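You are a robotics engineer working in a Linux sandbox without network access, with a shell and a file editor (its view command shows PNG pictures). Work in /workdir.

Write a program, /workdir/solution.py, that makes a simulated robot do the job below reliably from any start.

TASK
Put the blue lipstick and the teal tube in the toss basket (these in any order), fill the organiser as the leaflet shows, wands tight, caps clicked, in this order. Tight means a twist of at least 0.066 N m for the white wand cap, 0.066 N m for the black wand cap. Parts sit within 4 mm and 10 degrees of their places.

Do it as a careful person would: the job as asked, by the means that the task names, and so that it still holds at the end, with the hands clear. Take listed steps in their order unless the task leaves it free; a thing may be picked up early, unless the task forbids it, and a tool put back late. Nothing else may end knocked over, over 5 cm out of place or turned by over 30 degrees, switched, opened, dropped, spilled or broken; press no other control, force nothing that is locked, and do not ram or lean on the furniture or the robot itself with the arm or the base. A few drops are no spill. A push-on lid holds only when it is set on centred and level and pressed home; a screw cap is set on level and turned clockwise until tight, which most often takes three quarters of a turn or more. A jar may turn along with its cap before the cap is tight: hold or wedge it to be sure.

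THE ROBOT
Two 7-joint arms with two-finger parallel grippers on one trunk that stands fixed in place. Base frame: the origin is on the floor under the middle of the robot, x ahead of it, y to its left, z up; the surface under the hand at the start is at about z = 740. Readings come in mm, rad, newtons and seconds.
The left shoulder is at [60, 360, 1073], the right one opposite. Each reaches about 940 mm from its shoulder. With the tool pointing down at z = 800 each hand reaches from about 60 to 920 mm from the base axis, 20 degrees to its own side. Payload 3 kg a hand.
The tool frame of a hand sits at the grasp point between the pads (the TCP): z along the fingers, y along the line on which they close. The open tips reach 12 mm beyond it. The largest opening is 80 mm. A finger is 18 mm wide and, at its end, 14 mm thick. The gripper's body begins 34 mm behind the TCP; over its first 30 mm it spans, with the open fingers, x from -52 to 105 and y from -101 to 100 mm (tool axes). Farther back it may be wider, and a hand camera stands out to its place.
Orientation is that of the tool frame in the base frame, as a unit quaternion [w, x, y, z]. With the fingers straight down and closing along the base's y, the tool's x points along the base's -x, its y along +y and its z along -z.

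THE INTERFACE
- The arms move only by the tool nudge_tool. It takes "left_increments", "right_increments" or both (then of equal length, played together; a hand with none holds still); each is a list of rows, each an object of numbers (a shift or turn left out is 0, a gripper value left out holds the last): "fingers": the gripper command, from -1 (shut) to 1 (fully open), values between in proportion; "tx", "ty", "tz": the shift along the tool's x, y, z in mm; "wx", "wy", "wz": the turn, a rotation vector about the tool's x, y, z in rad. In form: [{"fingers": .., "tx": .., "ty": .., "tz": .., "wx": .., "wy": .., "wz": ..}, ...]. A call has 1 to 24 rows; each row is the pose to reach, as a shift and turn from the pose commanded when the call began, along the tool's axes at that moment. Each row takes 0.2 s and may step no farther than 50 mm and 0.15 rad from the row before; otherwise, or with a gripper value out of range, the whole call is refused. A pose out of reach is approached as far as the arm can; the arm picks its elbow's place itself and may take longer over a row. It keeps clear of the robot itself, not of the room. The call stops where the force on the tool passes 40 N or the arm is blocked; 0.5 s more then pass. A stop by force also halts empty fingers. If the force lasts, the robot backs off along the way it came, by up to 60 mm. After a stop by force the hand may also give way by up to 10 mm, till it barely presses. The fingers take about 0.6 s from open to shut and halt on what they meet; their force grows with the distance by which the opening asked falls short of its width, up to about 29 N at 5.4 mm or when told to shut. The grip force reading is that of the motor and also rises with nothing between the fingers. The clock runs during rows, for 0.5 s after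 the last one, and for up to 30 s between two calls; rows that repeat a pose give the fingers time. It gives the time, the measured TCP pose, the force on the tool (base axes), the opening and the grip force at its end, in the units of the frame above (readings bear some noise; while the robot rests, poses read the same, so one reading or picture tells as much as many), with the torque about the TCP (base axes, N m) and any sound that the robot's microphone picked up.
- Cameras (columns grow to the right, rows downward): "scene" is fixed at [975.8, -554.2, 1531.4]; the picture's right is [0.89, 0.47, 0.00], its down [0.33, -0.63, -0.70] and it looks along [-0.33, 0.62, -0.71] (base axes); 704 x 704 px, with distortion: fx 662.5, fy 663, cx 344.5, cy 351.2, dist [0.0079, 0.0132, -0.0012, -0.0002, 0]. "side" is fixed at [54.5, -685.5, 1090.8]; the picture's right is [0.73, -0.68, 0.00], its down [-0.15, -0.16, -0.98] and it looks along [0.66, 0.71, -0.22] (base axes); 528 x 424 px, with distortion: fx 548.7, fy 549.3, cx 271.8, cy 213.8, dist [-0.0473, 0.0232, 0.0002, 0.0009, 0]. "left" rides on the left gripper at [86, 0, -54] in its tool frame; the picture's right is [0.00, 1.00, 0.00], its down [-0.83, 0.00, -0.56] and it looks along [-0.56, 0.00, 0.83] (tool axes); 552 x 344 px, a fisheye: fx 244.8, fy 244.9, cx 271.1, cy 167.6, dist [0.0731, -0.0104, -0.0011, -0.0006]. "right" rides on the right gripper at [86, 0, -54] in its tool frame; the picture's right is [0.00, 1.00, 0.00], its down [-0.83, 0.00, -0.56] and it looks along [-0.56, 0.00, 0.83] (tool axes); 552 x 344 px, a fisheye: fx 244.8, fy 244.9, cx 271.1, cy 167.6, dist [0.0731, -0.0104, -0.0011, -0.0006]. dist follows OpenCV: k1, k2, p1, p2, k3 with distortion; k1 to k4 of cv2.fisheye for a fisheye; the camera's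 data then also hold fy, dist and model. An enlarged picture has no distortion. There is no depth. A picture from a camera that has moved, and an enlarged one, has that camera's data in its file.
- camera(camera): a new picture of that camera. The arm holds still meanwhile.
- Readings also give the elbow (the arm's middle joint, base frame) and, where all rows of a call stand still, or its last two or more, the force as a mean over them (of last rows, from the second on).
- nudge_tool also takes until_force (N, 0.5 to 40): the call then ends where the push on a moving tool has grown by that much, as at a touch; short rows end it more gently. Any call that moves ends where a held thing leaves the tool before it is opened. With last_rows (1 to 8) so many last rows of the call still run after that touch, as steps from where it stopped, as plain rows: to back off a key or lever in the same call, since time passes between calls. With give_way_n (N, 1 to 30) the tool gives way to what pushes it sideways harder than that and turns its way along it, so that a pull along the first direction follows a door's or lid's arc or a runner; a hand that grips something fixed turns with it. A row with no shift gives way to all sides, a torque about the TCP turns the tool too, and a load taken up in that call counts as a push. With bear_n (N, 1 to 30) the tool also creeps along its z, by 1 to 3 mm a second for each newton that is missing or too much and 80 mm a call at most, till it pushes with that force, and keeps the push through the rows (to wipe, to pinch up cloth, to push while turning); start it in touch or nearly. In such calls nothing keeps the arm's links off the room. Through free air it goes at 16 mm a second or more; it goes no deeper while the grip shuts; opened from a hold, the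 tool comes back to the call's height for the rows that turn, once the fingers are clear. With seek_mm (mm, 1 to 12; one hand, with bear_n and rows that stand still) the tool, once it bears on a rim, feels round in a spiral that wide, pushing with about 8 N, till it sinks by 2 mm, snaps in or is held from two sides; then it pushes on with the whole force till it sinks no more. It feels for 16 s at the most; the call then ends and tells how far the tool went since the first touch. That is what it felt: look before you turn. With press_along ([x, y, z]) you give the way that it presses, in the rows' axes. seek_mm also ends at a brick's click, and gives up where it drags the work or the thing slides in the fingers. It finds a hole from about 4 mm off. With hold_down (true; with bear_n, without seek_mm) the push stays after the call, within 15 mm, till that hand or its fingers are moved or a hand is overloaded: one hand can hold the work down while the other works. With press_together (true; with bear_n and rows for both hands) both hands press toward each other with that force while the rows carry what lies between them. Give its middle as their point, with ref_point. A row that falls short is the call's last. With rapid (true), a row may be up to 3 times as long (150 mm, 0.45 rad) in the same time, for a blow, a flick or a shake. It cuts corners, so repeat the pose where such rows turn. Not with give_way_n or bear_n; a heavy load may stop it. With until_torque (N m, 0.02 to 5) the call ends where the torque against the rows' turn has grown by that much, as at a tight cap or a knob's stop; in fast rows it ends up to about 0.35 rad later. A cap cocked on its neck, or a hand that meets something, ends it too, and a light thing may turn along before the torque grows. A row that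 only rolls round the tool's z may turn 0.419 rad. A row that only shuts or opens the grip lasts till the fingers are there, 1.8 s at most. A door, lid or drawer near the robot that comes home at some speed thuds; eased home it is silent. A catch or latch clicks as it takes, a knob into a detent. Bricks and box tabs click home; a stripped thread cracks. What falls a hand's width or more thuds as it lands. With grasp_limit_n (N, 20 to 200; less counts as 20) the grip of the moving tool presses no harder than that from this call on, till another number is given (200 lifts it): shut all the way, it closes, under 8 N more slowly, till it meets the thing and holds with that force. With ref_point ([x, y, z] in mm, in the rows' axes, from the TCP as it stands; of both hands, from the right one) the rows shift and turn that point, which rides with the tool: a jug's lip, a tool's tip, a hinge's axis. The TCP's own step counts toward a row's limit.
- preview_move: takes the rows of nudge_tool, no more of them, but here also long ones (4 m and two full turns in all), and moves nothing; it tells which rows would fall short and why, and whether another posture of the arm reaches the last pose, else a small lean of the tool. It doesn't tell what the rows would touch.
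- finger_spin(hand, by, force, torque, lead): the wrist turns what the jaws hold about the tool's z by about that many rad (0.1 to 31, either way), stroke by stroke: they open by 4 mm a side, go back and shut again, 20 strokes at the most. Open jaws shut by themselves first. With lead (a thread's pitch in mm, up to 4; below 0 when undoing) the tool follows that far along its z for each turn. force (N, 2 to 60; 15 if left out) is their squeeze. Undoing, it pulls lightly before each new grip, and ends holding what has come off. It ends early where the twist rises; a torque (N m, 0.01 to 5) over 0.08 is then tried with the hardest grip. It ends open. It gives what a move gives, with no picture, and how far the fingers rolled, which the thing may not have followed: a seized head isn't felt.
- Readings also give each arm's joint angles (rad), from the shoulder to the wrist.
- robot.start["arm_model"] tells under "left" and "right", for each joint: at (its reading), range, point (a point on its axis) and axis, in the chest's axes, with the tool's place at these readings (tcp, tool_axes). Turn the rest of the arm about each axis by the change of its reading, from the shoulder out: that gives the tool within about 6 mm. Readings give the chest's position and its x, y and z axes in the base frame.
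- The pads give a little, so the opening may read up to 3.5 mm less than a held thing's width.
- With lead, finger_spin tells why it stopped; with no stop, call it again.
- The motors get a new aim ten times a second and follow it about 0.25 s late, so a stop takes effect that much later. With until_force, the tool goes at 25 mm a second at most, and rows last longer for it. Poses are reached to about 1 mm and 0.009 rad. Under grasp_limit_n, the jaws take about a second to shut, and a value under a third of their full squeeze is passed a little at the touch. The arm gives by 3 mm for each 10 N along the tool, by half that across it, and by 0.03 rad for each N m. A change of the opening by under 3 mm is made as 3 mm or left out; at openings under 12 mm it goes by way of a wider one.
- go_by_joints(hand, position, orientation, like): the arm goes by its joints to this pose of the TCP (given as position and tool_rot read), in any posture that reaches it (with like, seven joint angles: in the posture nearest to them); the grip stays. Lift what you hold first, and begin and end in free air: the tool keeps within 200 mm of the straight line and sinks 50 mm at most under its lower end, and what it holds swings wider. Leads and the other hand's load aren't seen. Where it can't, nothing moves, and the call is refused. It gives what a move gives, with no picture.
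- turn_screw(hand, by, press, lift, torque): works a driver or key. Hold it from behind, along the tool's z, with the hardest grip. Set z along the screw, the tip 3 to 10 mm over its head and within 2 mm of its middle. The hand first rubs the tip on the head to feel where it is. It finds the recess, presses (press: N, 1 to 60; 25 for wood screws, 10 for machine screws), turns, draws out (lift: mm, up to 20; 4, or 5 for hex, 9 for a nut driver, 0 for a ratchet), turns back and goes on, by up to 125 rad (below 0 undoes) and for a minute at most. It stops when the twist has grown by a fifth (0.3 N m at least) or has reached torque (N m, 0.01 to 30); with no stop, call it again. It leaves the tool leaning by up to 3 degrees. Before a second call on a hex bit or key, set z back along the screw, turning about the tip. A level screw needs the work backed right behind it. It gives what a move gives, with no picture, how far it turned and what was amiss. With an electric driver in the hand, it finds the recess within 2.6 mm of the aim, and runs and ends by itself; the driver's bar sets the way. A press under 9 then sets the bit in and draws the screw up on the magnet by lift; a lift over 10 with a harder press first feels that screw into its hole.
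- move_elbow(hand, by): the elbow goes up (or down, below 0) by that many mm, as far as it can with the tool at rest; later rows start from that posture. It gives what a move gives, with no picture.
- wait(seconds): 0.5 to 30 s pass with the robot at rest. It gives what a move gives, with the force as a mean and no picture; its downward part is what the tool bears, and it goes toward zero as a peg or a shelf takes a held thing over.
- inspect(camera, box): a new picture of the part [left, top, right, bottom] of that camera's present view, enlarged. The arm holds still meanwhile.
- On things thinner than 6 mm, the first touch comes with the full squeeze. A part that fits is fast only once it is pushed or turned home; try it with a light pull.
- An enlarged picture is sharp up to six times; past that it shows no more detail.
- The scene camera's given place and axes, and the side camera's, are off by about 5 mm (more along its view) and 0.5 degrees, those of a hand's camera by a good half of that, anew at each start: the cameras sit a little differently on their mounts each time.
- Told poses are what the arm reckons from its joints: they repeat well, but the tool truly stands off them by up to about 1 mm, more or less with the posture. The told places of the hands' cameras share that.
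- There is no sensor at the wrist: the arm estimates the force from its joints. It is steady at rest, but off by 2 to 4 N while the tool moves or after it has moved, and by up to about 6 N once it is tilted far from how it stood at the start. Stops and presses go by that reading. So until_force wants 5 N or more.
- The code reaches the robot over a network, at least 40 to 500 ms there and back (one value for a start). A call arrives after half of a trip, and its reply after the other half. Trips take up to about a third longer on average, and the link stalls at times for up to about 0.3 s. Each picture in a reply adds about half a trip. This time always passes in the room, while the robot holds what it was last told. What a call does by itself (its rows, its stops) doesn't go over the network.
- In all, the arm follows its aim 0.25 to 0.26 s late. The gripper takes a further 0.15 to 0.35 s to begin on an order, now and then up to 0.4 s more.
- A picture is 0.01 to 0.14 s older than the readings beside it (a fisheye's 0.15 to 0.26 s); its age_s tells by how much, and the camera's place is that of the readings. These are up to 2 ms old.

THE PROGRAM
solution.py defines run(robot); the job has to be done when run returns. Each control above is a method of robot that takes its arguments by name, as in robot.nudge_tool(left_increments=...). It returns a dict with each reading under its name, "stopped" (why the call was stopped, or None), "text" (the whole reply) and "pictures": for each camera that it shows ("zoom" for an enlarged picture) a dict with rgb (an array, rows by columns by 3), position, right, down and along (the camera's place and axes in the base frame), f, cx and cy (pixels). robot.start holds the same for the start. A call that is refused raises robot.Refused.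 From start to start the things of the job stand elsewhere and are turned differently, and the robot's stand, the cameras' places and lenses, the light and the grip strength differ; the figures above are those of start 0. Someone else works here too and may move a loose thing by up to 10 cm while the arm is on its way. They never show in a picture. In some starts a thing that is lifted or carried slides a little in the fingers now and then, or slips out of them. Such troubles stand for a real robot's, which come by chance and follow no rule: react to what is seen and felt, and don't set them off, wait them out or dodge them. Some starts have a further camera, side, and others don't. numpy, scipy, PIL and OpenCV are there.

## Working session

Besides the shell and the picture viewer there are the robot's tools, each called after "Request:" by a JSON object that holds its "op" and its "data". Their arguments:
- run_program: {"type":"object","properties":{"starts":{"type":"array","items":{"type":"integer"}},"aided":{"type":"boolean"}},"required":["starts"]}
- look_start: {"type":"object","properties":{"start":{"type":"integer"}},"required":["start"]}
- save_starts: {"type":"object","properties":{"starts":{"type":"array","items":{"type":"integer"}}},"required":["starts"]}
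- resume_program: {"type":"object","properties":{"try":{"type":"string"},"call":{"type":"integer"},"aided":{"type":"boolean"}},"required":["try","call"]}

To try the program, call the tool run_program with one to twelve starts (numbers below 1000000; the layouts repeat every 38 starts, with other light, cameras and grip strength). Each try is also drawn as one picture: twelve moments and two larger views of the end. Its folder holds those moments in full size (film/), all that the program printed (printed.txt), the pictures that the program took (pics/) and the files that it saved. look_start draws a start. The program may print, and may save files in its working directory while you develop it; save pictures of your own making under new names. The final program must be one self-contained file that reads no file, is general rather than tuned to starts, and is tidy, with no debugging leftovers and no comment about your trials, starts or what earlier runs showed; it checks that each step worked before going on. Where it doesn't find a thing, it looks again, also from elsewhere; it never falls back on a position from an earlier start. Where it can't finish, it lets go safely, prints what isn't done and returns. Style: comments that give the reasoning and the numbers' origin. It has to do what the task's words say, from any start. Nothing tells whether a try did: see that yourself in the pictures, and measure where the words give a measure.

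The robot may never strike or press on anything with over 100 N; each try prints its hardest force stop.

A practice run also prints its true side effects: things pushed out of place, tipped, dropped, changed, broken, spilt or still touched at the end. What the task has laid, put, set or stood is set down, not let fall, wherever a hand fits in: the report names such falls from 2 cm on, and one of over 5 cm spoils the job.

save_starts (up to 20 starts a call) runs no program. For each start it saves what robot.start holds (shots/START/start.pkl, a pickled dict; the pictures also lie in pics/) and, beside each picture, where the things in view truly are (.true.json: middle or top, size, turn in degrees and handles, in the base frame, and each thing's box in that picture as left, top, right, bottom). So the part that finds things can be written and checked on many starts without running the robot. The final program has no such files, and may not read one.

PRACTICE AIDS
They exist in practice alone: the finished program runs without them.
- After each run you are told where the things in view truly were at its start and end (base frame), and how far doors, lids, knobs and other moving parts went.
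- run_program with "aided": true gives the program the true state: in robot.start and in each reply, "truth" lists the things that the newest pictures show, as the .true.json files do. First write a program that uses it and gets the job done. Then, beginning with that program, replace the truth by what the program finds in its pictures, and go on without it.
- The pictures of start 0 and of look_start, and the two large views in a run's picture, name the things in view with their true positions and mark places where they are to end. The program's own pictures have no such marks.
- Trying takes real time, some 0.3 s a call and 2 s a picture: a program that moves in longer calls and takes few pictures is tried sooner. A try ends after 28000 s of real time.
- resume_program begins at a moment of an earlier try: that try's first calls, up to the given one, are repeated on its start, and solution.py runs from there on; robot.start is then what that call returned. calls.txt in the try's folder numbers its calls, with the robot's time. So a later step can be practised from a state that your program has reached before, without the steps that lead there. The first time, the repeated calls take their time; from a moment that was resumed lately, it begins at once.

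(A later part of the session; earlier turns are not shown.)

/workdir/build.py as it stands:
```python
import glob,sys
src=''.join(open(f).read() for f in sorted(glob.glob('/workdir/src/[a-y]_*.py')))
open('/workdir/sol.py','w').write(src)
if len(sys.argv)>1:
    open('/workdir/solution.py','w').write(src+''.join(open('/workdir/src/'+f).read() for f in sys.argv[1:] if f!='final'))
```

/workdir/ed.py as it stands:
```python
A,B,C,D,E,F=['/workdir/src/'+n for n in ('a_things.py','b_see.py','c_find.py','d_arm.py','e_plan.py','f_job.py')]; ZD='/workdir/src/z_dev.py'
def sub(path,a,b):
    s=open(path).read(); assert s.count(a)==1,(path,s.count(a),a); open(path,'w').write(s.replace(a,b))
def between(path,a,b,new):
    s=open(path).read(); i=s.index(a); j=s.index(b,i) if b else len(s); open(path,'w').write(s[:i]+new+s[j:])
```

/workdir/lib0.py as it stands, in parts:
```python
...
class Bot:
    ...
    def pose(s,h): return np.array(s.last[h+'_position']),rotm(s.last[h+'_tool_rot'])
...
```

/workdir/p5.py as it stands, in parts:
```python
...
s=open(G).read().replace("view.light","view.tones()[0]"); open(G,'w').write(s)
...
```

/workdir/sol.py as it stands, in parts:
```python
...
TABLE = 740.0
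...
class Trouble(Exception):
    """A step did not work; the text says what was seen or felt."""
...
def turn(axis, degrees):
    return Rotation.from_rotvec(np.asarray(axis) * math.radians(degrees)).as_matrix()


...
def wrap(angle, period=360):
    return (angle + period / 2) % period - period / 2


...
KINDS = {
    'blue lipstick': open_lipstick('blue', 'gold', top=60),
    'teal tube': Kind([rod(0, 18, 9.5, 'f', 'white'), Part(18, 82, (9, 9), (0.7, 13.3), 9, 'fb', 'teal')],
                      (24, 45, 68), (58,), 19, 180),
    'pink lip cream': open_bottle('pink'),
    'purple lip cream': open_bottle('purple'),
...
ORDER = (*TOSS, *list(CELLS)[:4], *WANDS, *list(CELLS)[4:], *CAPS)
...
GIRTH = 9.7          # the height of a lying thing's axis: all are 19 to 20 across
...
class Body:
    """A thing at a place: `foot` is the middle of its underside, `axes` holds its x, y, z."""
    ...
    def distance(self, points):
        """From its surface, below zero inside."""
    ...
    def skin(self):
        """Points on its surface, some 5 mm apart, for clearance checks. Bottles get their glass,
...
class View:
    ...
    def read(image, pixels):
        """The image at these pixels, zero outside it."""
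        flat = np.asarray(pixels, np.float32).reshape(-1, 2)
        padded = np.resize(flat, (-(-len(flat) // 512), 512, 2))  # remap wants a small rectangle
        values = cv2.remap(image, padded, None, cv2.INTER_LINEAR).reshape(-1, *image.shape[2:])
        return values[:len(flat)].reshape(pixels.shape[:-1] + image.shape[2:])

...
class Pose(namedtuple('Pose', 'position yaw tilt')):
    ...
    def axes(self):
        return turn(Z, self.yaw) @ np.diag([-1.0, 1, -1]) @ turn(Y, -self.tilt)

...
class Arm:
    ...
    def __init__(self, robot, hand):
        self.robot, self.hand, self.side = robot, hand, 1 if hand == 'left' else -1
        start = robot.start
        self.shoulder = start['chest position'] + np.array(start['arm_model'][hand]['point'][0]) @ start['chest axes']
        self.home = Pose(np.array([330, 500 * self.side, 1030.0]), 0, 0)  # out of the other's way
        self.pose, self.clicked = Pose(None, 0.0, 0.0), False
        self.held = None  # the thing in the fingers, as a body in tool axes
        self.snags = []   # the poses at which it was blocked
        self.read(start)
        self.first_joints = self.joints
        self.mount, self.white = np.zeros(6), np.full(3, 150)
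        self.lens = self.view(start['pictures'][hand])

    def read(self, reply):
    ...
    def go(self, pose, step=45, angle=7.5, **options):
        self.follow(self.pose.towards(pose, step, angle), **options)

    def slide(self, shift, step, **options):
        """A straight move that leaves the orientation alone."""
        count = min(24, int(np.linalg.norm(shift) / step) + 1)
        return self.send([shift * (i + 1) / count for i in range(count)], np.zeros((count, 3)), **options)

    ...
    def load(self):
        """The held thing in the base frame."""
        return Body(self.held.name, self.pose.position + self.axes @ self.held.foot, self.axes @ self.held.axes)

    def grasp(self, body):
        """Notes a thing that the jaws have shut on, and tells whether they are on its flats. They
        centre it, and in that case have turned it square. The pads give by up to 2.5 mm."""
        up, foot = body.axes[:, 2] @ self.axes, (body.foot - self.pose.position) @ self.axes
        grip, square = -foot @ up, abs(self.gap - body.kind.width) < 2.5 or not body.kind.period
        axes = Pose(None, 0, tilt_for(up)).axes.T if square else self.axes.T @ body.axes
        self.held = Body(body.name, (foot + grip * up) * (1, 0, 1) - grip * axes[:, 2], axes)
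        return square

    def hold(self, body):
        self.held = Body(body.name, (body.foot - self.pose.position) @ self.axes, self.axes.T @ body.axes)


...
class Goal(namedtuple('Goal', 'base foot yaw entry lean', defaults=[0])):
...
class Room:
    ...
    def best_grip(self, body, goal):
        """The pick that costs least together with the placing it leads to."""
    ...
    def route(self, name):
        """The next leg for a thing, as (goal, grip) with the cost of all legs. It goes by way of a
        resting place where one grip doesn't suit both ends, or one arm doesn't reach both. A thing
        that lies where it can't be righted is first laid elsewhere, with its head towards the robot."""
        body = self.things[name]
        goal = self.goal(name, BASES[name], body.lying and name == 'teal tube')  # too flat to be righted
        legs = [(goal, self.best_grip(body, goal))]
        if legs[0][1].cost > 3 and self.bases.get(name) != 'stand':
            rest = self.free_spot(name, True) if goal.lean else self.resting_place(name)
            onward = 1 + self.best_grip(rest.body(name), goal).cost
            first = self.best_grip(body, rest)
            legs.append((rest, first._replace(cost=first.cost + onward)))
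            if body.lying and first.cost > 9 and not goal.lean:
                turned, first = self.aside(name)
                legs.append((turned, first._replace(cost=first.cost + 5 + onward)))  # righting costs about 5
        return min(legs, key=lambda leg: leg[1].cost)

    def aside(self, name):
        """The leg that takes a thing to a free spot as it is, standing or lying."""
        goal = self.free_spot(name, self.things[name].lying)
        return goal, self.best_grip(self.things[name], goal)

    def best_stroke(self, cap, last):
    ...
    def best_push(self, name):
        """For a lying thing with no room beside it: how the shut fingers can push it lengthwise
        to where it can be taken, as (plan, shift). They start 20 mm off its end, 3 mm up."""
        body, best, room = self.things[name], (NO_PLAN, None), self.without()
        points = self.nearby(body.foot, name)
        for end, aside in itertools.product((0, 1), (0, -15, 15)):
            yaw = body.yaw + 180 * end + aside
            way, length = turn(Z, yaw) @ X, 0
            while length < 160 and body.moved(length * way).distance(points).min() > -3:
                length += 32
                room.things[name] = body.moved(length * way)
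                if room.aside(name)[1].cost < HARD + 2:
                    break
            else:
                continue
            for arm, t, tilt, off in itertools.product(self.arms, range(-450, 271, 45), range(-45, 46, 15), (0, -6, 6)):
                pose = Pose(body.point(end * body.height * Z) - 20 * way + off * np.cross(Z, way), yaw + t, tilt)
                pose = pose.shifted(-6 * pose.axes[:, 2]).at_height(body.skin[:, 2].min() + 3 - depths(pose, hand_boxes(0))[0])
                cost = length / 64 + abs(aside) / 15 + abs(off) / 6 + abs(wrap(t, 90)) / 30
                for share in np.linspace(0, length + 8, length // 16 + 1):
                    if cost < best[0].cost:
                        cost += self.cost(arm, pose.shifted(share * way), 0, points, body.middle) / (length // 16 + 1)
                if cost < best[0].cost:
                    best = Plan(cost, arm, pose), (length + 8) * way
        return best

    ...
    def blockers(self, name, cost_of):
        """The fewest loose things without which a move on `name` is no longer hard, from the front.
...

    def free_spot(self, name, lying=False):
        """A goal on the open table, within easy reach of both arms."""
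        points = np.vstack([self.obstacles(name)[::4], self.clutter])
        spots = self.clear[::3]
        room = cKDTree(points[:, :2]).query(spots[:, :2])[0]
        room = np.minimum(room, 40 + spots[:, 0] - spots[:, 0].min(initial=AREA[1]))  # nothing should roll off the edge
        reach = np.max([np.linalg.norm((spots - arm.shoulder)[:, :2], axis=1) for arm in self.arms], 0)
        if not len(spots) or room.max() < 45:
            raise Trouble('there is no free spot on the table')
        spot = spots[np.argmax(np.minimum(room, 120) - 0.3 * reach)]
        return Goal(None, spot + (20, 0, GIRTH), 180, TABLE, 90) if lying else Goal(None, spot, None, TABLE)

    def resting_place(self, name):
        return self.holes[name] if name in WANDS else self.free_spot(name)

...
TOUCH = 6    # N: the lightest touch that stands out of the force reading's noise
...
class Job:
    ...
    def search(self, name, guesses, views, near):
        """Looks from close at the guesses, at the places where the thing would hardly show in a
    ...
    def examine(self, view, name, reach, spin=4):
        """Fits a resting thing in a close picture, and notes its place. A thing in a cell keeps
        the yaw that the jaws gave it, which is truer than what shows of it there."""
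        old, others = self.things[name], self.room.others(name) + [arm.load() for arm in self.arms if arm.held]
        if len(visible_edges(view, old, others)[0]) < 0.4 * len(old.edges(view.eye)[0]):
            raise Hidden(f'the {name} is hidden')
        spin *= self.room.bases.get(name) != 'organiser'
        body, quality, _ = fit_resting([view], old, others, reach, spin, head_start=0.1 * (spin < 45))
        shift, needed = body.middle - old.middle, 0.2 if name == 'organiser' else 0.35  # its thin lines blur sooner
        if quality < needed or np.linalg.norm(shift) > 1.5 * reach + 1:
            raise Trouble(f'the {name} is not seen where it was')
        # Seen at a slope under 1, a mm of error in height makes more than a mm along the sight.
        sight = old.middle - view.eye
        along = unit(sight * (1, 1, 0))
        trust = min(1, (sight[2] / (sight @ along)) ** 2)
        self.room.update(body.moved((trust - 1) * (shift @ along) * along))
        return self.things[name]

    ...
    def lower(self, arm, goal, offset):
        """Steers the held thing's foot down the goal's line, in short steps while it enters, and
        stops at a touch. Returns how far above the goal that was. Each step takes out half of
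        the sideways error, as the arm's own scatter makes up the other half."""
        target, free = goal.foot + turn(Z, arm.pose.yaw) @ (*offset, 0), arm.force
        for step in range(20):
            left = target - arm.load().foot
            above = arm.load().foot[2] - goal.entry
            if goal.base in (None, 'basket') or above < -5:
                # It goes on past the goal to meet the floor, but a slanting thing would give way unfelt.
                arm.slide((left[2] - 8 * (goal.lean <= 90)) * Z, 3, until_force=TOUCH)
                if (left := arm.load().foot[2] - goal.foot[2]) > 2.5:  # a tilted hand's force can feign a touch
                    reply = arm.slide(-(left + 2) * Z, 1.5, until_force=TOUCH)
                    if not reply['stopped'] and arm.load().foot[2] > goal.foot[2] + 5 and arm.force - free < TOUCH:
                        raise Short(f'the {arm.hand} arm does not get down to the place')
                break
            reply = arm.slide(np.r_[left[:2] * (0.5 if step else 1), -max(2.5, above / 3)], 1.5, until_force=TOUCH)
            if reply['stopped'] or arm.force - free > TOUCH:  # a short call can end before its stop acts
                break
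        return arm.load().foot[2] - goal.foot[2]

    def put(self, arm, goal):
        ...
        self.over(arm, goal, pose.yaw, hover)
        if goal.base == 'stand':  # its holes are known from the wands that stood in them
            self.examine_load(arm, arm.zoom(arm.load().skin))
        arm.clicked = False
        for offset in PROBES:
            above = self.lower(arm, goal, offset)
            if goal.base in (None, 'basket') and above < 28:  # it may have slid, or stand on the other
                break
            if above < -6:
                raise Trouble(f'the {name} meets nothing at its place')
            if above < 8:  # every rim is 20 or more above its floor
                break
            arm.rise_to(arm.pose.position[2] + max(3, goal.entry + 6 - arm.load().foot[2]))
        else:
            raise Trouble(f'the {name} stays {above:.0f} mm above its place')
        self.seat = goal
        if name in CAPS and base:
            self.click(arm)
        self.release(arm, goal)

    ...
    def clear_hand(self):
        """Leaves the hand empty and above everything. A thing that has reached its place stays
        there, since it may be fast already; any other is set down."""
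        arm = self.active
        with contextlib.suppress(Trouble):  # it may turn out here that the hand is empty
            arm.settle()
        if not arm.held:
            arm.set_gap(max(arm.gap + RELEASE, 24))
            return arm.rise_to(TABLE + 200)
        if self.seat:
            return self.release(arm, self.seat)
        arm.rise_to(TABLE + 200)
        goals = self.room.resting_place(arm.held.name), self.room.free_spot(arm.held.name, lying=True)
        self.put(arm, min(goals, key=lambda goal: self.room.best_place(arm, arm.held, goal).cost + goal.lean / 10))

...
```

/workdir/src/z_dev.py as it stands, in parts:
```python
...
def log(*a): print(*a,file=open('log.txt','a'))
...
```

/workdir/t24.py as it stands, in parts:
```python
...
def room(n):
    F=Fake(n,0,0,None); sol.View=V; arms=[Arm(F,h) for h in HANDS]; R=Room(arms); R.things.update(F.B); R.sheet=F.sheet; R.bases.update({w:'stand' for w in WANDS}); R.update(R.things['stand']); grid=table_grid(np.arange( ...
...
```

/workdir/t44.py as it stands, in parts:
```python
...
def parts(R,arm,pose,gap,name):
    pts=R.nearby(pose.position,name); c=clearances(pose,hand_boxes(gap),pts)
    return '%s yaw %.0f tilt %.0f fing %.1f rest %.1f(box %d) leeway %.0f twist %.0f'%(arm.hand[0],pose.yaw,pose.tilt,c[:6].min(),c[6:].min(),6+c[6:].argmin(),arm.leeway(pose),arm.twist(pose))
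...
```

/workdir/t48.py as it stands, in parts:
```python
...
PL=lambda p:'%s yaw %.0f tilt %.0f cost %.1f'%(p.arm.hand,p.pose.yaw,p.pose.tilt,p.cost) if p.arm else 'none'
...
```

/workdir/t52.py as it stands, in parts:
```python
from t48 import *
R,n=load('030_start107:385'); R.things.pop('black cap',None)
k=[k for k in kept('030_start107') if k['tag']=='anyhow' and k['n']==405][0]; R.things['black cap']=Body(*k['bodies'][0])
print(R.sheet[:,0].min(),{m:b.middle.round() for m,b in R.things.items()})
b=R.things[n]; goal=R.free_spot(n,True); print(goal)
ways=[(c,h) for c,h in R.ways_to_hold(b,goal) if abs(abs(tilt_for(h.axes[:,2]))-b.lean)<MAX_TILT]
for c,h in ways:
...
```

```bash
cd /workdir && export OMP_NUM_THREADS=1 && cat > p11.py <<'E'
from ed import *
sub(E,'''    def free_spot(self, name, lying=False):
        """A goal on the open table, within easy reach of both arms."""''','''    def free_spot(self, name, yaw=None):
        """A goal on the open table, within easy reach of both arms: to stand, or to lie at that yaw."""''')
sub(E,'''        return Goal(None, spot + (20, 0, GIRTH), 180, TABLE, 90) if lying else Goal(None, spot, None, TABLE)
''','''        if yaw is None:
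            return Goal(None, spot, None, TABLE)
        return Goal(None, spot + turn(Z, yaw) @ (-KINDS[name].parts[-1].z1 / 2, 0, GIRTH), yaw, TABLE, 90)
''')
sub(E,"rest = self.free_spot(name, True) if goal.lean","rest = self.free_spot(name, 180) if goal.lean")
sub(E,'''        """The leg that takes a thing to a free spot as it is, standing or lying."""
        goal = self.free_spot(name, self.things[name].lying)
        return goal, self.best_grip(self.things[name], goal)
''','''        """The leg that takes a thing to a free spot as it is, standing or lying. One that stands on its
        head is laid down; that takes all the hand's swing, so the way it comes to lie is left free."""
        body = self.things[name]
        yaws = (180, 135, -135, 90, -90, 0) if body.lean > 125 else (180,) if body.lying else (None,)
        goals = [self.free_spot(name, yaw) for yaw in yaws]
        return min(((goal, self.best_grip(body, goal)) for goal in goals), key=lambda leg: leg[1].cost)
''')
sub(F,'''        goals = self.room.resting_place(arm.held.name), self.room.free_spot(arm.held.name, lying=True)
''','''        name = arm.held.name
        goals = [self.room.resting_place(name)] + [self.room.free_spot(name, yaw) for yaw in range(180, -180, -30)]
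''')
sub(F,"0.2 if name == 'organiser' else 0.35  # its thin lines blur sooner","0.35 if name in ORDER else 0.2  # thin lines and a rim show less")
sub(D,'''        self.snags = []   # the poses at which it was blocked
''','''        self.slid = 0.0   # how far down it seems to have slid since it was taken
        self.snags = []   # the poses at which it was blocked
''')
sub(D,'''        self.held = Body(body.name, (foot + grip * up) * (1, 0, 1) - grip * axes[:, 2], axes)
''','''        self.held, self.slid = Body(body.name, (foot + grip * up) * (1, 0, 1) - grip * axes[:, 2], axes), 0.0
''')
sub(D,'''        self.held = Body(body.name, (body.foot - self.pose.position) @ self.axes, self.axes.T @ body.axes)''',
'''        self.slid = max(0.0, self.slid + (self.load().foot - body.foot) @ body.axes[:, 2])
        self.held = Body(body.name, (body.foot - self.pose.position) @ self.axes, self.axes.T @ body.axes)''')
sub(F,'''                # It goes on past the goal to meet the floor, but a slanting thing would give way unfelt.
                arm.slide((left[2] - 8 * (goal.lean <= 90)) * Z, 3, until_force=TOUCH)''','''                # It goes on past the goal to meet the floor, even if the thing has not slid as it
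                # seemed to. A slanting thing, though, would give way unfelt.
                arm.slide((left[2] - (8 + arm.slid) * (goal.lean <= 90)) * Z, 3, until_force=TOUCH)''')
sub(F,'''            if above < -6:
                raise Trouble(f'the {name} meets nothing at its place')
            if above < 8:  # every rim is 20 or more above its floor
                break''','''            if above < -6 - arm.slid:
                raise Trouble(f'the {name} meets nothing at its place')
            if above < 0.4 * (goal.entry - goal.foot[2]):  # well past the rim
                break''')
E
python p11.py && python build.py && sed -i 's/R.free_spot(n,True)/R.free_spot(n,180)/' t52.py && cat >> t52.py <<'E'
t0=time.time(); g,p=R.route(n); print(g,PL(p),time.time()-t0); bl=R.blockers(n,lambda r:r.route(n)[1].cost); print(bl,time.time()-t0)
for m in bl:
    print(m,PL(R.aside(m)[1])); g=R.aside(m)[0]; R.things[m]=g.body(m)
g,p=R.route(n); print(g,PL(p)); R.things[n]=g.body(n); g,p=R.route(n); print(g,PL(p))
E
python t52.py | tail -7; grep -n "free_spot" *.py src/*.py | grep -v "^sol\|^p[0-9]" | cut -c1-150
```

```text
0.2 grip 77 tilt 130 [('inf', 'inf', 'inf'), ('inf', 'inf', 'inf')]
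0.2 grip 77 tilt 140 [('inf', 'inf', 'inf'), ('inf', 'inf', 'inf')]
0.2 grip 77 tilt -130 [('3.9', 'inf', 'inf'), ('3.9', 'inf', 'inf')]
Goal(base=None, foot=array([397. ,   0. , 749.7]), yaw=0, entry=740.0, lean=90) left yaw -67 tilt 40 cost 17.1 1.6884207725524902
[] 4.770593643188477
Goal(base=None, foot=array([397. ,   0. , 749.7]), yaw=0, entry=740.0, lean=90) left yaw -67 tilt 40 cost 17.1
Goal(base=None, foot=array([483. ,  -0. , 749.7]), yaw=180, entry=740.0, lean=90) left yaw -4 tilt 0 cost 12.8
t15.py:11:                    sp=room.free_spot(n); p1=room.best_grip(B[n],sp); p2=room.best_grip(Body(n,sp.foot),g); tag+='>'+f(p1)+'+'+f(p2)
t44.py:9:    for g in [R.goal(n,BASES[n],n=='teal tube'),R.resting_place(n),R.free_spot(n,True)]:
t52.py:5:b=R.things[n]; goal=R.free_spot(n,180); print(goal)
src/e_plan.py:236:            rest = self.free_spot(name, 180) if goal.lean else self.resting_place(name)
src/e_plan.py:250:        goals = [self.free_spot(name, yaw) for yaw in yaws]
src/e_plan.py:378:    def free_spot(self, name, yaw=None):
src/e_plan.py:393:        return self.holes[name] if name in WANDS else self.free_spot(name)
src/f_job.py:506:        goals = [self.room.resting_place(name)] + [self.room.free_spot(name, yaw) for yaw in range(180, -180, -30)]
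```

```bash
cd /workdir && for s in 106 108 109 113 136; do echo "--- $s"; grep -E "TROUBLE|!!|DROP|searched|push|drag|Trace|^END" runs/030_start$s/log.txt | cut -c1-200; done
```

```text
--- 106
END done 15 752 1485.3
--- 108
  TROUBLE #247 the brown lip cream slipped out of the fingers
  searched brown lip cream None err [ 0.1 -1.  -0. ] dyaw -1 ttilt 0
  TROUBLE #616 the gold lipstick is hidden
  TROUBLE #651 the black lipstick is hidden
  TROUBLE #684 the red lipstick is hidden
END done 15 831 1644.0
--- 109
  DROP #82 teal tube row 5 of 17 from foot [738.2 195.1 760.1] to hand [672.3, -12.8, 917.7]
  TROUBLE #83 the teal tube slipped out of the fingers
  searched teal tube None err [0.1 0.8 0. ] dyaw -90 ttilt 0
END done 15 840 1599.9
--- 113
  TROUBLE #624 the black lipstick slipped out of the fingers
  searched black lipstick None err [-0.1  0.9 -0.3] dyaw -0 ttilt 90
   !! #729 moved black satin lipstick [466. 102. 750.] -> [469. 105. 750.] tilt 90 yaw -133.0
  DROP #757 black lipstick row 8 of 21 from foot [412.2  52.4 759.2] to hand [506.0, 66.1, 916.8]
  TROUBLE #758 the black lipstick slipped out of the fingers
  searched black lipstick None err [0.5 0.3 0. ] dyaw 0 ttilt 0
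END done 15 1047 1773.7
--- 136
  DROP #169 teal tube row 7 of 21 from foot [674.9 250.4 760.2] to hand [699.4, -54.9, 917.5]
  TROUBLE #170 the teal tube slipped out of the fingers
  searched teal tube None err [ 0.1 -0.1  1.3] dyaw 89 ttilt 0
  DROP #447 white wand cap row 8 of 14 from foot [ 811.8 -165.   807.3] to hand [592.4, 62.6, 948.5]
  TROUBLE #448 the white wand cap slipped out of the fingers
  TROUBLE #506 the left arm fell short of a pose
  searched white wand cap None err [-0.5 -1.1  0.7] dyaw -1 ttilt 90
  TROUBLE #865 the left arm fell short of a pose
END done 15 1102 2128.1
```

```bash
cd /workdir && export OMP_NUM_THREADS=1 && sed -n 1,200p mock.py
```

```text
"""Dry run of the job logic: kinematic robot, true vision.  mock.py [-s slip-prob] [-m move-prob] [-v] starts"""
import sys,time,pickle,random,traceback,numpy as np
import sol; from sol import *
from dev import truth,start
from off import tbodies
LL=pickle.load(open('/workdir/leaflets.pkl','rb'))
class Refused(Exception): pass
class V:
    def __init__(s,p,tool,*a): s.picture=p; s.tool=tool; s.images={}; s.eye=tool[0]+tool[1]@EYE
    def remount(s,m): pass
    def without(s,h): return s
    def project(s,p): return np.full(np.shape(p)[:-1]+(2,),100.)
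    def shows(s,p): return np.ones(np.shape(p)[:-1],bool)
class Fake:
    Refused=Refused
    def __init__(s,n,slip,move,rnd):
        s.start=start(n%38); s.rnd=rnd; s.slip=slip; s.move=move; B=s.B=tbodies(truth(n%38)); s.calls=0; s.events=[]; s.grips=[]; s.grabbed=0
        B['stand']=Body('stand',B['white wand cap'].point((22.5,0,-12)),B['white wand cap'].axes); B['black wand cap']=wand_in(B['stand'],'black wand cap')
        s.leaflet=(LL[n%38][n%38 in(7,13,15,22,25,26,28)][0],np.eye(3)); s.sheet=leaflet_points(*s.leaflet); s.first=dict(B)
        s.P={h:np.array(s.start[h+'_position'],float) for h in HANDS}; s.R={h:np.diag([-1.,1,-1]) for h in HANDS}; s.gap={h:80. for h in HANDS}; s.held={}; s.turned={}; s.snapped=set(); s.tight=set()
        s.pic={'rgb':np.full((344,552,3),150,np.uint8)}
    def reply(s,stopped=None,text=''):
        s.calls+=1; r={'stopped':stopped,'text':text,'pictures':{'zoom':s.pic,'left':s.pic,'right':s.pic}}
        for h in HANDS: r.update({h+'_position':s.P[h].copy(),h+'_tool_rot':np.roll(Rotation.from_matrix(s.R[h]).as_quat(),1),h+'_finger_gap':s.gap[h],h+'_joint angles':[0.]*7,h+'_ft_force':[0,0,0],h+'_moment':[0,0,0]})
        return r
    def wait(s,**k): return s.reply()
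    camera=inspect=wait
    def floor(s,b):
        if b.lying: return (TABLE+GIRTH+2,'basket') if s.B['basket'].distance(np.r_[b.middle[:2],TABLE+5])<0 else (TABLE+GIRTH,None)
        for n,o in s.B.items():
            if n==b.name: continue
            if b.name in WANDS and 'cream' in n and np.linalg.norm((o.foot-b.foot)[:2])<3: return o.foot[2]+SEAT-3.7*min(s.turned.get(b.name,0),540)/540,n
            if b.name in CAPS and 'lipstick' in n and np.linalg.norm((o.foot-b.foot)[:2])<3: return o.foot[2]+32,n
        for n,z in(('stand',12),('organiser',10),('basket',2)):
            if s.B[n].distance(np.r_[b.foot[:2],TABLE+5])<0: return TABLE+z,n
        return TABLE,None
    def spot(s,b,r):
        for _ in range(200):
            p=np.r_[b.foot[:2]+[s.rnd.uniform(-r,r),s.rnd.uniform(-r,r)],TABLE]; c=resting(b.name,p,s.rnd.uniform(-180,180),b.lying)
            if p[0]>350 and not under_leaflet(s.leaflet,c.skin,0).any() and all(o.distance(c.skin).min()>1 for n,o in s.B.items() if n!=b.name): return c
    def nudge_tool(s,left_increments=None,right_increments=None,until_force=None,until_torque=None,grasp_limit_n=None):
        h='left' if left_increments else 'right'; rows=left_increments or right_increments; P0,R0=s.P[h].copy(),s.R[h].copy(); text=''; assert 1<=len(rows)<=24
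        arm=s.job.arms[HANDS.index(h)]
        for row in rows:
            P=P0+R0@[row.get(k,0) for k in('tx','ty','tz')]; R=R0@Rotation.from_rotvec([row.get(k,0) for k in('wx','wy','wz')]).as_matrix()
            assert np.linalg.norm(P-s.P[h])<=50 and Rotation.from_matrix(R.T@s.R[h]).magnitude()<=.15,'row too long'
            if 'fingers' in row:
                assert -1<=row['fingers']<=1; g=40*(row['fingers']+1)
                if h in s.held and g>s.gap[h]:
                    b=s.B[s.held.pop(h).name]; z,base=s.floor(b)
                    if b.foot[2]-z>3: s.events.append('DROP %s %.0f'%(b.name,b.foot[2]-z))
                    s.B[b.name]=resting(b.name,(*b.foot[:2],z-GIRTH*b.lying),b.yaw,b.lying) if b.name!='stand' else b
                if g==0 and h not in s.held:
                    n=min(s.B,key=lambda n:s.B[n].distance(P+5*R[:,2])+5*(n in('basket','organiser','stand')))
                    if s.B[n].distance(P+5*R[:,2])<4:
                        b=s.B[n]; up=b.axes[:,2]@R; k=np.cross(up,unit(up*(1,0,1))); b=b.moved(rotation=R@Rotation.from_rotvec(unit(k)*math.asin(min(1,np.linalg.norm(k)))).as_matrix()@R.T,pivot=b.point(b.local(P)[2]*Z)); s.held[h]=Body(n,(b.foot-P)@R,R.T@b.axes); g=b.kind.width-.6; s.grabbed=s.calls; s.grips.append(n)
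                        s.lose=s.calls+s.rnd.randint(3,6) if s.rnd.random()<s.slip and s.floor(b)[1] in(None,'stand') else -1
                    else: s.events.append('MISS')
                if g or h not in s.held: s.gap[h]=g
            stop=None
            if h in s.held:
                H=s.held[h]; b=Body(H.name,P+R@H.foot,R@H.axes); z,base=s.floor(b); old=s.B[H.name]
                if H.name in WANDS and base and 'cream' in base and b.foot[2]<z+3:
                    s.turned[H.name]=s.turned.get(H.name,0)+wrap(old.yaw-b.yaw)
                    if s.turned[H.name]>558: s.tight.add(H.name); stop='torque' if until_torque else None
                elif b.foot[2]<z-1.5 and not until_force: s.events.append('RAM '+H.name)
                if b.foot[2]<z and until_force:
                    P=P+(z-b.foot[2])*Z; b=b.moved((z-b.foot[2])*Z); stop='touch'
                    if H.name in CAPS and base and until_force>15 and H.name not in s.snapped: text='heard: snap'; s.snapped.add(H.name)
                s.B[H.name]=b
                if H.name=='stand':
                    for w in WANDS:
                        if old.distance(s.B[w].foot)<0: s.B[w]=wand_in(b,w)
                if s.calls==s.lose:
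                    del s.held[h]; s.gap[h]=0; s.B[H.name]=s.spot(resting(H.name,b.foot,0,True),70) or s.spot(resting(H.name,b.foot,0,True),150); stop='the held thing left the tool'; s.events.append('slip '+H.name)
            hooked=h not in s.held and s.B['organiser'].distance(s.P[h]+10*R[:,2])<0 or h not in s.held and s.B['organiser'].distance(P+10*R[:,2])<0
            if hooked and abs(P[2]-s.P[h][2])<.3:
                s.B['organiser']=s.B['organiser'].moved((P-s.P[h])*(1,1,0))
                for n,o in s.B.items():
                    if n!='organiser' and s.B['organiser'].distance(o.skin).min()<0: s.events.append('DRAGHIT '+n)
            s.P[h],s.R[h]=P,R
            pose=Pose(P,arm.pose.yaw+wrap(bearing(R[:,1])-90-arm.pose.yaw),math.degrees(math.atan2(-R[2,0],-R[2,2])))
            if arm.stretch(pose)>722 or abs(arm.twist(pose))>170: s.events.append('REACH %d %d'%(arm.stretch(pose),arm.twist(pose)))
            if P[2]<1010:
                me=s.held[h].name if h in s.held else None
                for n,o in s.B.items():
                    if n!=me and np.linalg.norm(o.foot-P)<300 and not(me=='stand' and n in WANDS) and not(n=='organiser' and not me and s.B[n].distance(P+14*R[:,2])<0 and not any(s.floor(b)[1]=='organiser' for k,b in s.B.items() if k in LOOSE)):
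                        if clearances(pose,hand_boxes(s.gap[h]),o.skin).min()<-.5: s.events.append('HIT %s #%d box %d'%(n,s.calls-s.grabbed,clearances(pose,hand_boxes(s.gap[h]),o.skin).argmin()))
                        if me and n not in(s.floor(s.B[me])[1],'organiser' if me in WANDS or me in CAPS else '') and np.linalg.norm(o.foot-s.B[me].foot)<150 and o.distance(s.B[me].skin).min()<-.5 and not(n=='basket' and me in TOSS): s.events.append('LOADHIT '+n)
                if clearances(pose,hand_boxes(s.gap[h]),s.sheet).min()<-3: s.events.append('HIT leaflet')
            if stop: return s.reply(stop,text)
        return s.reply(None,text)
def stub(F):
    G=sol.__dict__; B=F.B
    def fit(views,body,others,reach,spin=4,head_start=0):
        t=B[body.name]
        if F.move and len(views)==1 and reach==8 and body.name in LOOSE and F.floor(t)[1] is None and body.name not in [b.name for b in F.held.values()] and F.rnd.random()<F.move: t=B[body.name]=F.spot(t,70) or t; F.events.append('moved '+t.name)
        if body.kind.period and not t.lying and not body.lying: t=resting(t.name,t.foot,body.yaw+wrap(t.yaw-body.yaw,body.kind.period))
        return Fit(t,.8,[]) if np.linalg.norm(t.middle-body.middle)<1.4*reach and t.lying==body.lying else Fit(body,.1,[])
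    grid=table_grid(np.arange(370,900,10.),np.arange(-350,500,10.)).reshape(-1,3); grid=grid[~under_leaflet(F.leaflet,grid,40)]
    G.update(View=V,fit_resting=fit,fit_held=lambda v,load,o,p:Fit(load,.8,[]),find_big=lambda v,n,k:[(1,B[n])],calibrate=lambda v,o:(np.zeros(6),o),facing_front=lambda v,o:o,
        find_stand=lambda *a:Fit(B['stand'],.8,[]),fit_big=lambda v,n,*a:Fit(B[n],.8,[]),fit_stand=lambda v,b,o,r:fit(v,b,o,r),find_leaflet=lambda v:F.leaflet,open_places=lambda *a:grid,colour_spots=lambda v,e,n,near:iter([B[n].middle]),fit_anyhow=lambda v,n,spot,*a:Fit(B[n],.8 if np.linalg.norm(spot-B[n].middle)<50 else .2,[]),
        find_standing=lambda v,names,*a:{n:(.6,B[n]) for n in names if not B[n].lying and F.floor(B[n])[1] is None},
        find_clutter=lambda *a:(np.zeros((0,3)),grid),area_in_basket=lambda v,n,b:300*(F.floor(B[n])[1]=='basket'))
def go(n,slip,move,verbose):
    F=Fake(n,slip,move,random.Random(n)); stub(F); t0=time.time(); legs=[]
    init=Job.__init__; route=Room.route
    def i2(j,r): init(j,r); F.job=j
    def r2(room,name,*a):
        g,p=route(room,name,*a)
        if room is F.job.room and p.arm and (p.cost>4 or verbose): legs.append('%s>%s %s%d:%.1f'%(name,'lie' if g.lean else g.base,p.arm.hand[0],p.pose.tilt,p.cost))
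        return g,p
    Job.__init__=i2; Room.route=r2; out=[]; sol.print=lambda *a:out.append(' '.join(map(str,a)))
    try: sol.run(F)
    except Trouble as e: out.append('END '+str(e))
    except Exception: out.append(traceback.format_exc()[-700:])
    finally: Job.__init__=init; Room.route=route
    ok=[x for x in ORDER if F.floor(F.B[x])[1]==BASES[x] and (x not in WANDS or x in F.tight) and (x not in CAPS or x in F.snapped)]
    off={x:round(np.linalg.norm(F.B[x].foot-F.first[x].foot)) for x in('stand','organiser') if np.linalg.norm(F.B[x].foot-F.first[x].foot)>2}
    print(n,'%d/15'%len(ok),F.calls,'calls %.0fs'%(time.time()-t0),off or '',list(dict.fromkeys(F.events))[:12],'extra',[g for g in dict.fromkeys(F.grips) if F.grips.count(g)>1 and g not in WANDS],list(dict.fromkeys(legs)),[o for o in dict.fromkeys(out) if 'slipped' not in o and 'not seen where' not in o and 'All is' not in o],flush=True)
if __name__=='__main__':
    a=sys.argv[1:]; opt=lambda k:float(a.pop(a.index(k)+1)) if k in a else 0
    slip,move=opt('-s'),opt('-m')
    for n in a:
        if n[0]!='-': go(int(n),slip,move,'-v' in a)
```

```bash
cd /workdir && export OMP_NUM_THREADS=1 && (timeout 500 python mock.py -s 0.3 10 31 3 > m1.txt 2>&1 & timeout 500 python mock.py -s 0.3 35 12 20 > m2.txt 2>&1; wait); cut -c1-900 m1.txt m2.txt
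```

```text
10 1/15 411 calls 445s  ['slip blue lipstick'] extra ['teal tube', 'blue lipstick'] [] ['Looking again: no hand can get at the blue lipstick.', 'Not done: blue lipstick, pink lip cream, orange lip cream, purple lip cream, brown lip cream, white wand cap, black wand cap, gold lipstick, black lipstick, red lipstick, green lipstick, gold cap, black cap, red cap.']
35 15/15 1023 calls 175s  ['slip red lipstick'] extra ['red lipstick'] ['red lipstick>lie l0:16.1', 'red lipstick>None r-47:8.1', 'red lipstick>lie l0:13.6'] []
12 15/15 806 calls 64s  ['slip orange lip cream'] extra ['orange lip cream'] ['orange lip cream>None r-39:5.0'] []
20 15/15 1033 calls 118s  ['slip purple lip cream', 'slip gold lipstick'] extra ['purple lip cream', 'gold lipstick'] ['purple lip cream>lie l0:12.9', 'purple lip cream>None r-47:7.7', 'gold lipstick>lie r0:13.7', 'gold lipstick>None r-47:8.7', 'gold lipstick>None l-50:9.4'] []
```

```bash
cd /workdir && export OMP_NUM_THREADS=1 && cat t49.py | head -30; cat > t53.py <<'E'
import mock,sol,pickle,sys
from sol import *
np.set_printoptions(precision=1,suppress=True)
def push(j,name):
    pickle.dump((int(sys.argv[1]),name,{n:(b.foot,b.axes) for n,b in j.things.items()},j.room.bases),open('v/nogrip%s.pkl'%sys.argv[1],'wb'))
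    b=j.things[name]; print(name,b.foot,b.yaw,[(n,o.foot,round(o.yaw),round(o.distance(b.skin).min())) for n,o in j.things.items() if o.distance(b.skin).min()<70 and n!=name],j.room.sheet[:,0].min()); sys.stdout.flush(); import os; os._exit(0)
Job.push=push
mock.go(int(sys.argv[1]),.3,0,0)
E
timeout 400 python t53.py 10
```

```text
"""mock with a trace of the moves"""
from mock import *
t0=time.time()
def w(cls,name,f):
    g=getattr(cls,name)
    def h(*a,**k):
        t=time.time(); r=g(*a,**k); f(r,time.time()-t,*a); return r
    setattr(cls,name,h)
w(Room,'blockers',lambda r,t,room,n,c:t>3 and print('  blockers',n,r,'%.0fs'%t,flush=True))
g=Job.grip
def grip(j,name,plan,*a,**k):
    b=j.things[name]
    if b.lying or plan.cost>4: print('%.0f'%(time.time()-t0),'grip',name,b.foot.round(),'lean %.0f yaw %.0f'%(b.lean,b.yaw),plan.arm and (plan.arm.hand,round(plan.pose.yaw),round(plan.pose.tilt)),'%.1f'%plan.cost,flush=True)
    return g(j,name,plan,*a,**k)
Job.grip=grip
p=Job.put
def put(j,arm,goal):
    if goal.lean or abs(tilt_for(arm.held.axes[:,2]))>39: print('   put',arm.held.name,goal.base,goal.foot.round(),goal.lean,'held tilt %.0f'%tilt_for(arm.held.axes[:,2]),flush=True)
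    return p(j,arm,goal)
Job.put=put
pu=Job.push
def push(j,n): b=j.things[n]; print('  PUSH',n,b.foot.round(),round(b.yaw),sorted((round(o.distance(b.skin).min()),o.name) for o in j.room.others(n))[:3],flush=True); return pu(j,n)
Job.push=push
Trouble.__init__=lambda t,m:print('   TROUBLE',m,flush=True)
for N in map(int,sys.argv[1:]): go(N,0.2,0.03,False)
blue lipstick [ 827.9 -107.5  749.7] -163.95970231784412 [('basket', array([ 788., -182.,  740.]), 168, 13), ('stand', array([748.6, -56.8, 740. ]), -104, 23), ('black wand cap', array([743.1, -78.7, 752. ]), -104, 45), ('teal tube', array([ 811.5, -187. ,  742. ]), -9, 53)] 858.5793839595995
```

```bash
cd /workdir && python - <<'E'
import glob,re,numpy as np
runs=0
for f in sorted(glob.glob('runs/0[1-3]*/log.txt')):
    if int(f[5:8])<18: continue
    L=open(f).read().split('\n'); runs+=1
    end=[l for l in L if l.startswith('END')]
    for i,l in enumerate(L):
        if 'slipped out' in l and not any('DROP' in x for x in L[i-6:i]):
            name=re.search(r'the (.*) slipped',l)[1]
            mv=[x for x in L[i-5:i] if x.startswith('      #') and 'rows' in x][-1:]
            g=[j for j in range(i) if L[j].startswith('  gripped')][-1]
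            nm=sum(x.startswith('      #') and 'rows' in x for x in L[g:i])
            s=[x for x in L[i:i+90] if x.startswith('  search '+name)][:1]
            c=re.search(r"'centre': (\[.*?\]).*'tilt': (\d+)",s[0]) if s else None
            print(f[5:-8],name,'move',nm,re.sub(r'\s+',' ',mv[0])[:48] if mv else '',c and (c[1],c[2]),end and end[0][9:11])
print(runs)
E
```

```text
Traceback (most recent call last):
  File "<stdin>", line 11, in <module>
IndexError: list index out of range
```

```bash
cd /workdir && cat > t54.py <<'E'
import glob,re,sys,numpy as np
runs=0
for f in sorted(glob.glob('runs/0*/log.txt')):
    if int(f[5:8])<int(sys.argv[1]): continue
    L=open(f).read().split('\n'); runs+=1
    end=[l for l in L if l.startswith('END')]
    for i,l in enumerate(L):
        if 'slipped out' in l and not any('DROP' in x for x in L[i-6:i]):
            name=re.search(r'the (.*) slipped',l)[1]
            mv=[x for x in L[i-5:i] if x.startswith('      #') and 'rows' in x][-1:]
            g=([0]+[j for j in range(i) if L[j].startswith('  gripped')])[-1]
            nm=sum(x.startswith('      #') and 'rows' in x for x in L[g:i])
            s=[x for x in L[i:i+90] if x.startswith('  search '+name)][:1]
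            c=re.search(r"'centre': (\[.*?\]).*'tilt': (\d+)",s[0]) if s else None
            print(f[5:-8],name,'move',nm,re.sub(r'\s+',' ',mv[0])[:44] if mv else '',c and c[1]+c[2],end and end[0][9:11])
print(runs)
E
python t54.py 20
```

```text
020_start14 orange lip cream move 86  #167 r 3 rows [750.5, -62.5, 850.6] y79 F [ None 15
023_start23 teal tube move 2  #109 l 18 rows [735.3, 34.4, 918.2] y-34 F  None 1 
023_start23 teal tube move 2  #299 l 24 rows [443.8, -75.7, 889.7] y-153  None 1 
024_start20 {name} move 26  None 0 
024_start20 black wand cap move 26  None 0 
024_start21 {name} move 33  None 0 
024_start21 black wand cap move 33  None 0 
024_start24 black cap move 2  #709 l 15 rows [678.2, -11.0, 905.7] y26 F  None 0 
024_start24 black cap move 2  #709 l 15 rows [678.2, -11.0, 905.7] y26 F  None 0 
024_start25 {name} move 34  None 0 
024_start25 black wand cap move 34  None 0 
024_start27 brown lip cream move 2  #284 r 10 rows [521.3, -76.7, 931.5] y82 F  None 0 
024_start27 brown lip cream move 2  #284 r 10 rows [521.3, -76.7, 931.5] y82 F  None 0 
024_start30 {name} move 34  None 0 
024_start30 black wand cap move 34  None 0 
024_start31 {name} move 28  None 0 
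024_start31 black wand cap move 28  None 0 
025_start49 green lipstick move 2  #858 l 11 rows [686.4, 179.5, 840.8] y-63 F None 0 
025_start49 green lipstick move 2  #858 l 11 rows [686.4, 179.5, 840.8] y-63 F None 0 
026_start1 teal tube move 2  #83 l 21 rows [368.6, -10.9, 880.7] y-95 F  [373.0, -6.0, 781.0]0 []
026_start1 purple lip cream move 2  #413 l 24 rows [347.8, -26.4, 901.3] y-150  [346.0, -41.0, 749.0]90 []
026_start2 pink lip cream move 2  #347 l 12 rows [689.9, 100.9, 903.4] y-48 F [734.0, 155.0, 773.0]0 9 
027_start80 blue lipstick move 4  #112 l 24 rows {'until_force': 6} [567.7, - [568.0, -226.0, 772.0]0 15
027_start86 teal tube move 2  #104 r 19 rows [635.9, -106.9, 915.7] y42 F [562.0, -32.0, 746.0]98 0 
027_start87 blue lipstick move 2  #110 l 18 rows [635.8, 132.2, 897.4] y-37 F [722.0, 218.0, 750.0]90 15
027_start87 blue lipstick move 2  #217 r 22 rows [410.9, -98.5, 783.4] y-180  [447.0, -111.0, 750.0]90 15
027_start87 blue lipstick move 2  #301 r 23 rows [418.0, -110.9, 912.3] y-183 [434.0, -149.0, 750.0]90 15
027_start94 green lipstick move 2  #603 l 12 rows [645.9, 121.5, 930.9] y-52 F [612.0, 136.0, 750.0]90 15
027_start94 green lipstick move 1  #703 l 3 rows [430.2, -5.1, 829.5] y-88 F [ [432.0, -3.0, 778.0]0 15
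027_start94 red cap move 2  #884 l 15 rows [622.9, 226.0, 898.7] y-75 F [611.0, 275.0, 762.0]0 15
028_start101 green lipstick move 2  #747 l 17 rows [547.2, 291.2, 939.2] y-51 F [565.0, 397.0, 750.0]90 15
028_start96 teal tube move 2  #165 l 16 rows [576.6, 53.4, 916.1] y-72 F  [604.0, 115.0, 781.0]0 15
028_start96 green lipstick move 1  #1056 l 3 rows [612.9, 271.8, 830.3] y-54 F [612.0, 272.0, 778.0]0 15
028_start97 white wand cap move 1  #263 l 6 rows [745.8, 72.5, 870.1] y-75 F [ [747.0, 72.0, 795.0]0 15
030_start108 brown lip cream move 2  #247 l 15 rows [659.3, -70.7, 955.0] y-119  [633.0, -132.0, 789.0]0 15
030_start113 black lipstick move 2  #624 r 14 rows [519.1, 66.1, 915.4] y-207 F [466.0, 102.0, 750.0]90 15
72
```

```bash
cd /workdir && export OMP_NUM_THREADS=1 && cat > p12.py <<'E'
from ed import *
sub(E,'''to where it can be taken, as (plan, shift). They start 20 mm off its end, 3 mm up."""''','''to where it can be taken, as (plan, shift). They start 20 mm off its end, 3 mm up, or 13
        to have the hand's body pass over the basket and the stand."""''')
sub(E,'''            for arm, t, tilt, off in itertools.product(self.arms, range(-450, 271, 45), range(-45, 46, 15), (0, -6, 6)):
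''','''            for up, off, arm, t, tilt in itertools.product((3, 13), (0, -6, 6), self.arms, range(-450, 271, 45), range(-45, 46, 15)):
''')
sub(E,"body.skin[:, 2].min() + 3 - depths","body.skin[:, 2].min() + up - depths")
sub(E,"cost = length / 64 + abs(aside) / 15 + abs(off) / 6 + abs(wrap(t, 90)) / 30","cost = length / 64 + abs(aside) / 15 + up / 10 + abs(off) / 6 + abs(wrap(t, 90)) / 30")
E
python p12.py && python build.py && ls v/nogrip* && timeout 550 python t48.py 10
```

```text
v/nogrip1.pkl
v/nogrip10.pkl
v/nogrip20.pkl
v/nogrip4.pkl
10 blue lipstick route basket 0 none 4s
  blockers [] 13s
  push none None 37s
  blockers [] 91s
```

```bash
cd /workdir && python build.py z_dev.py z_drop3.txt && python -c "import ast;ast.parse(open('solution.py').read())"
```

```text
(no output)
```

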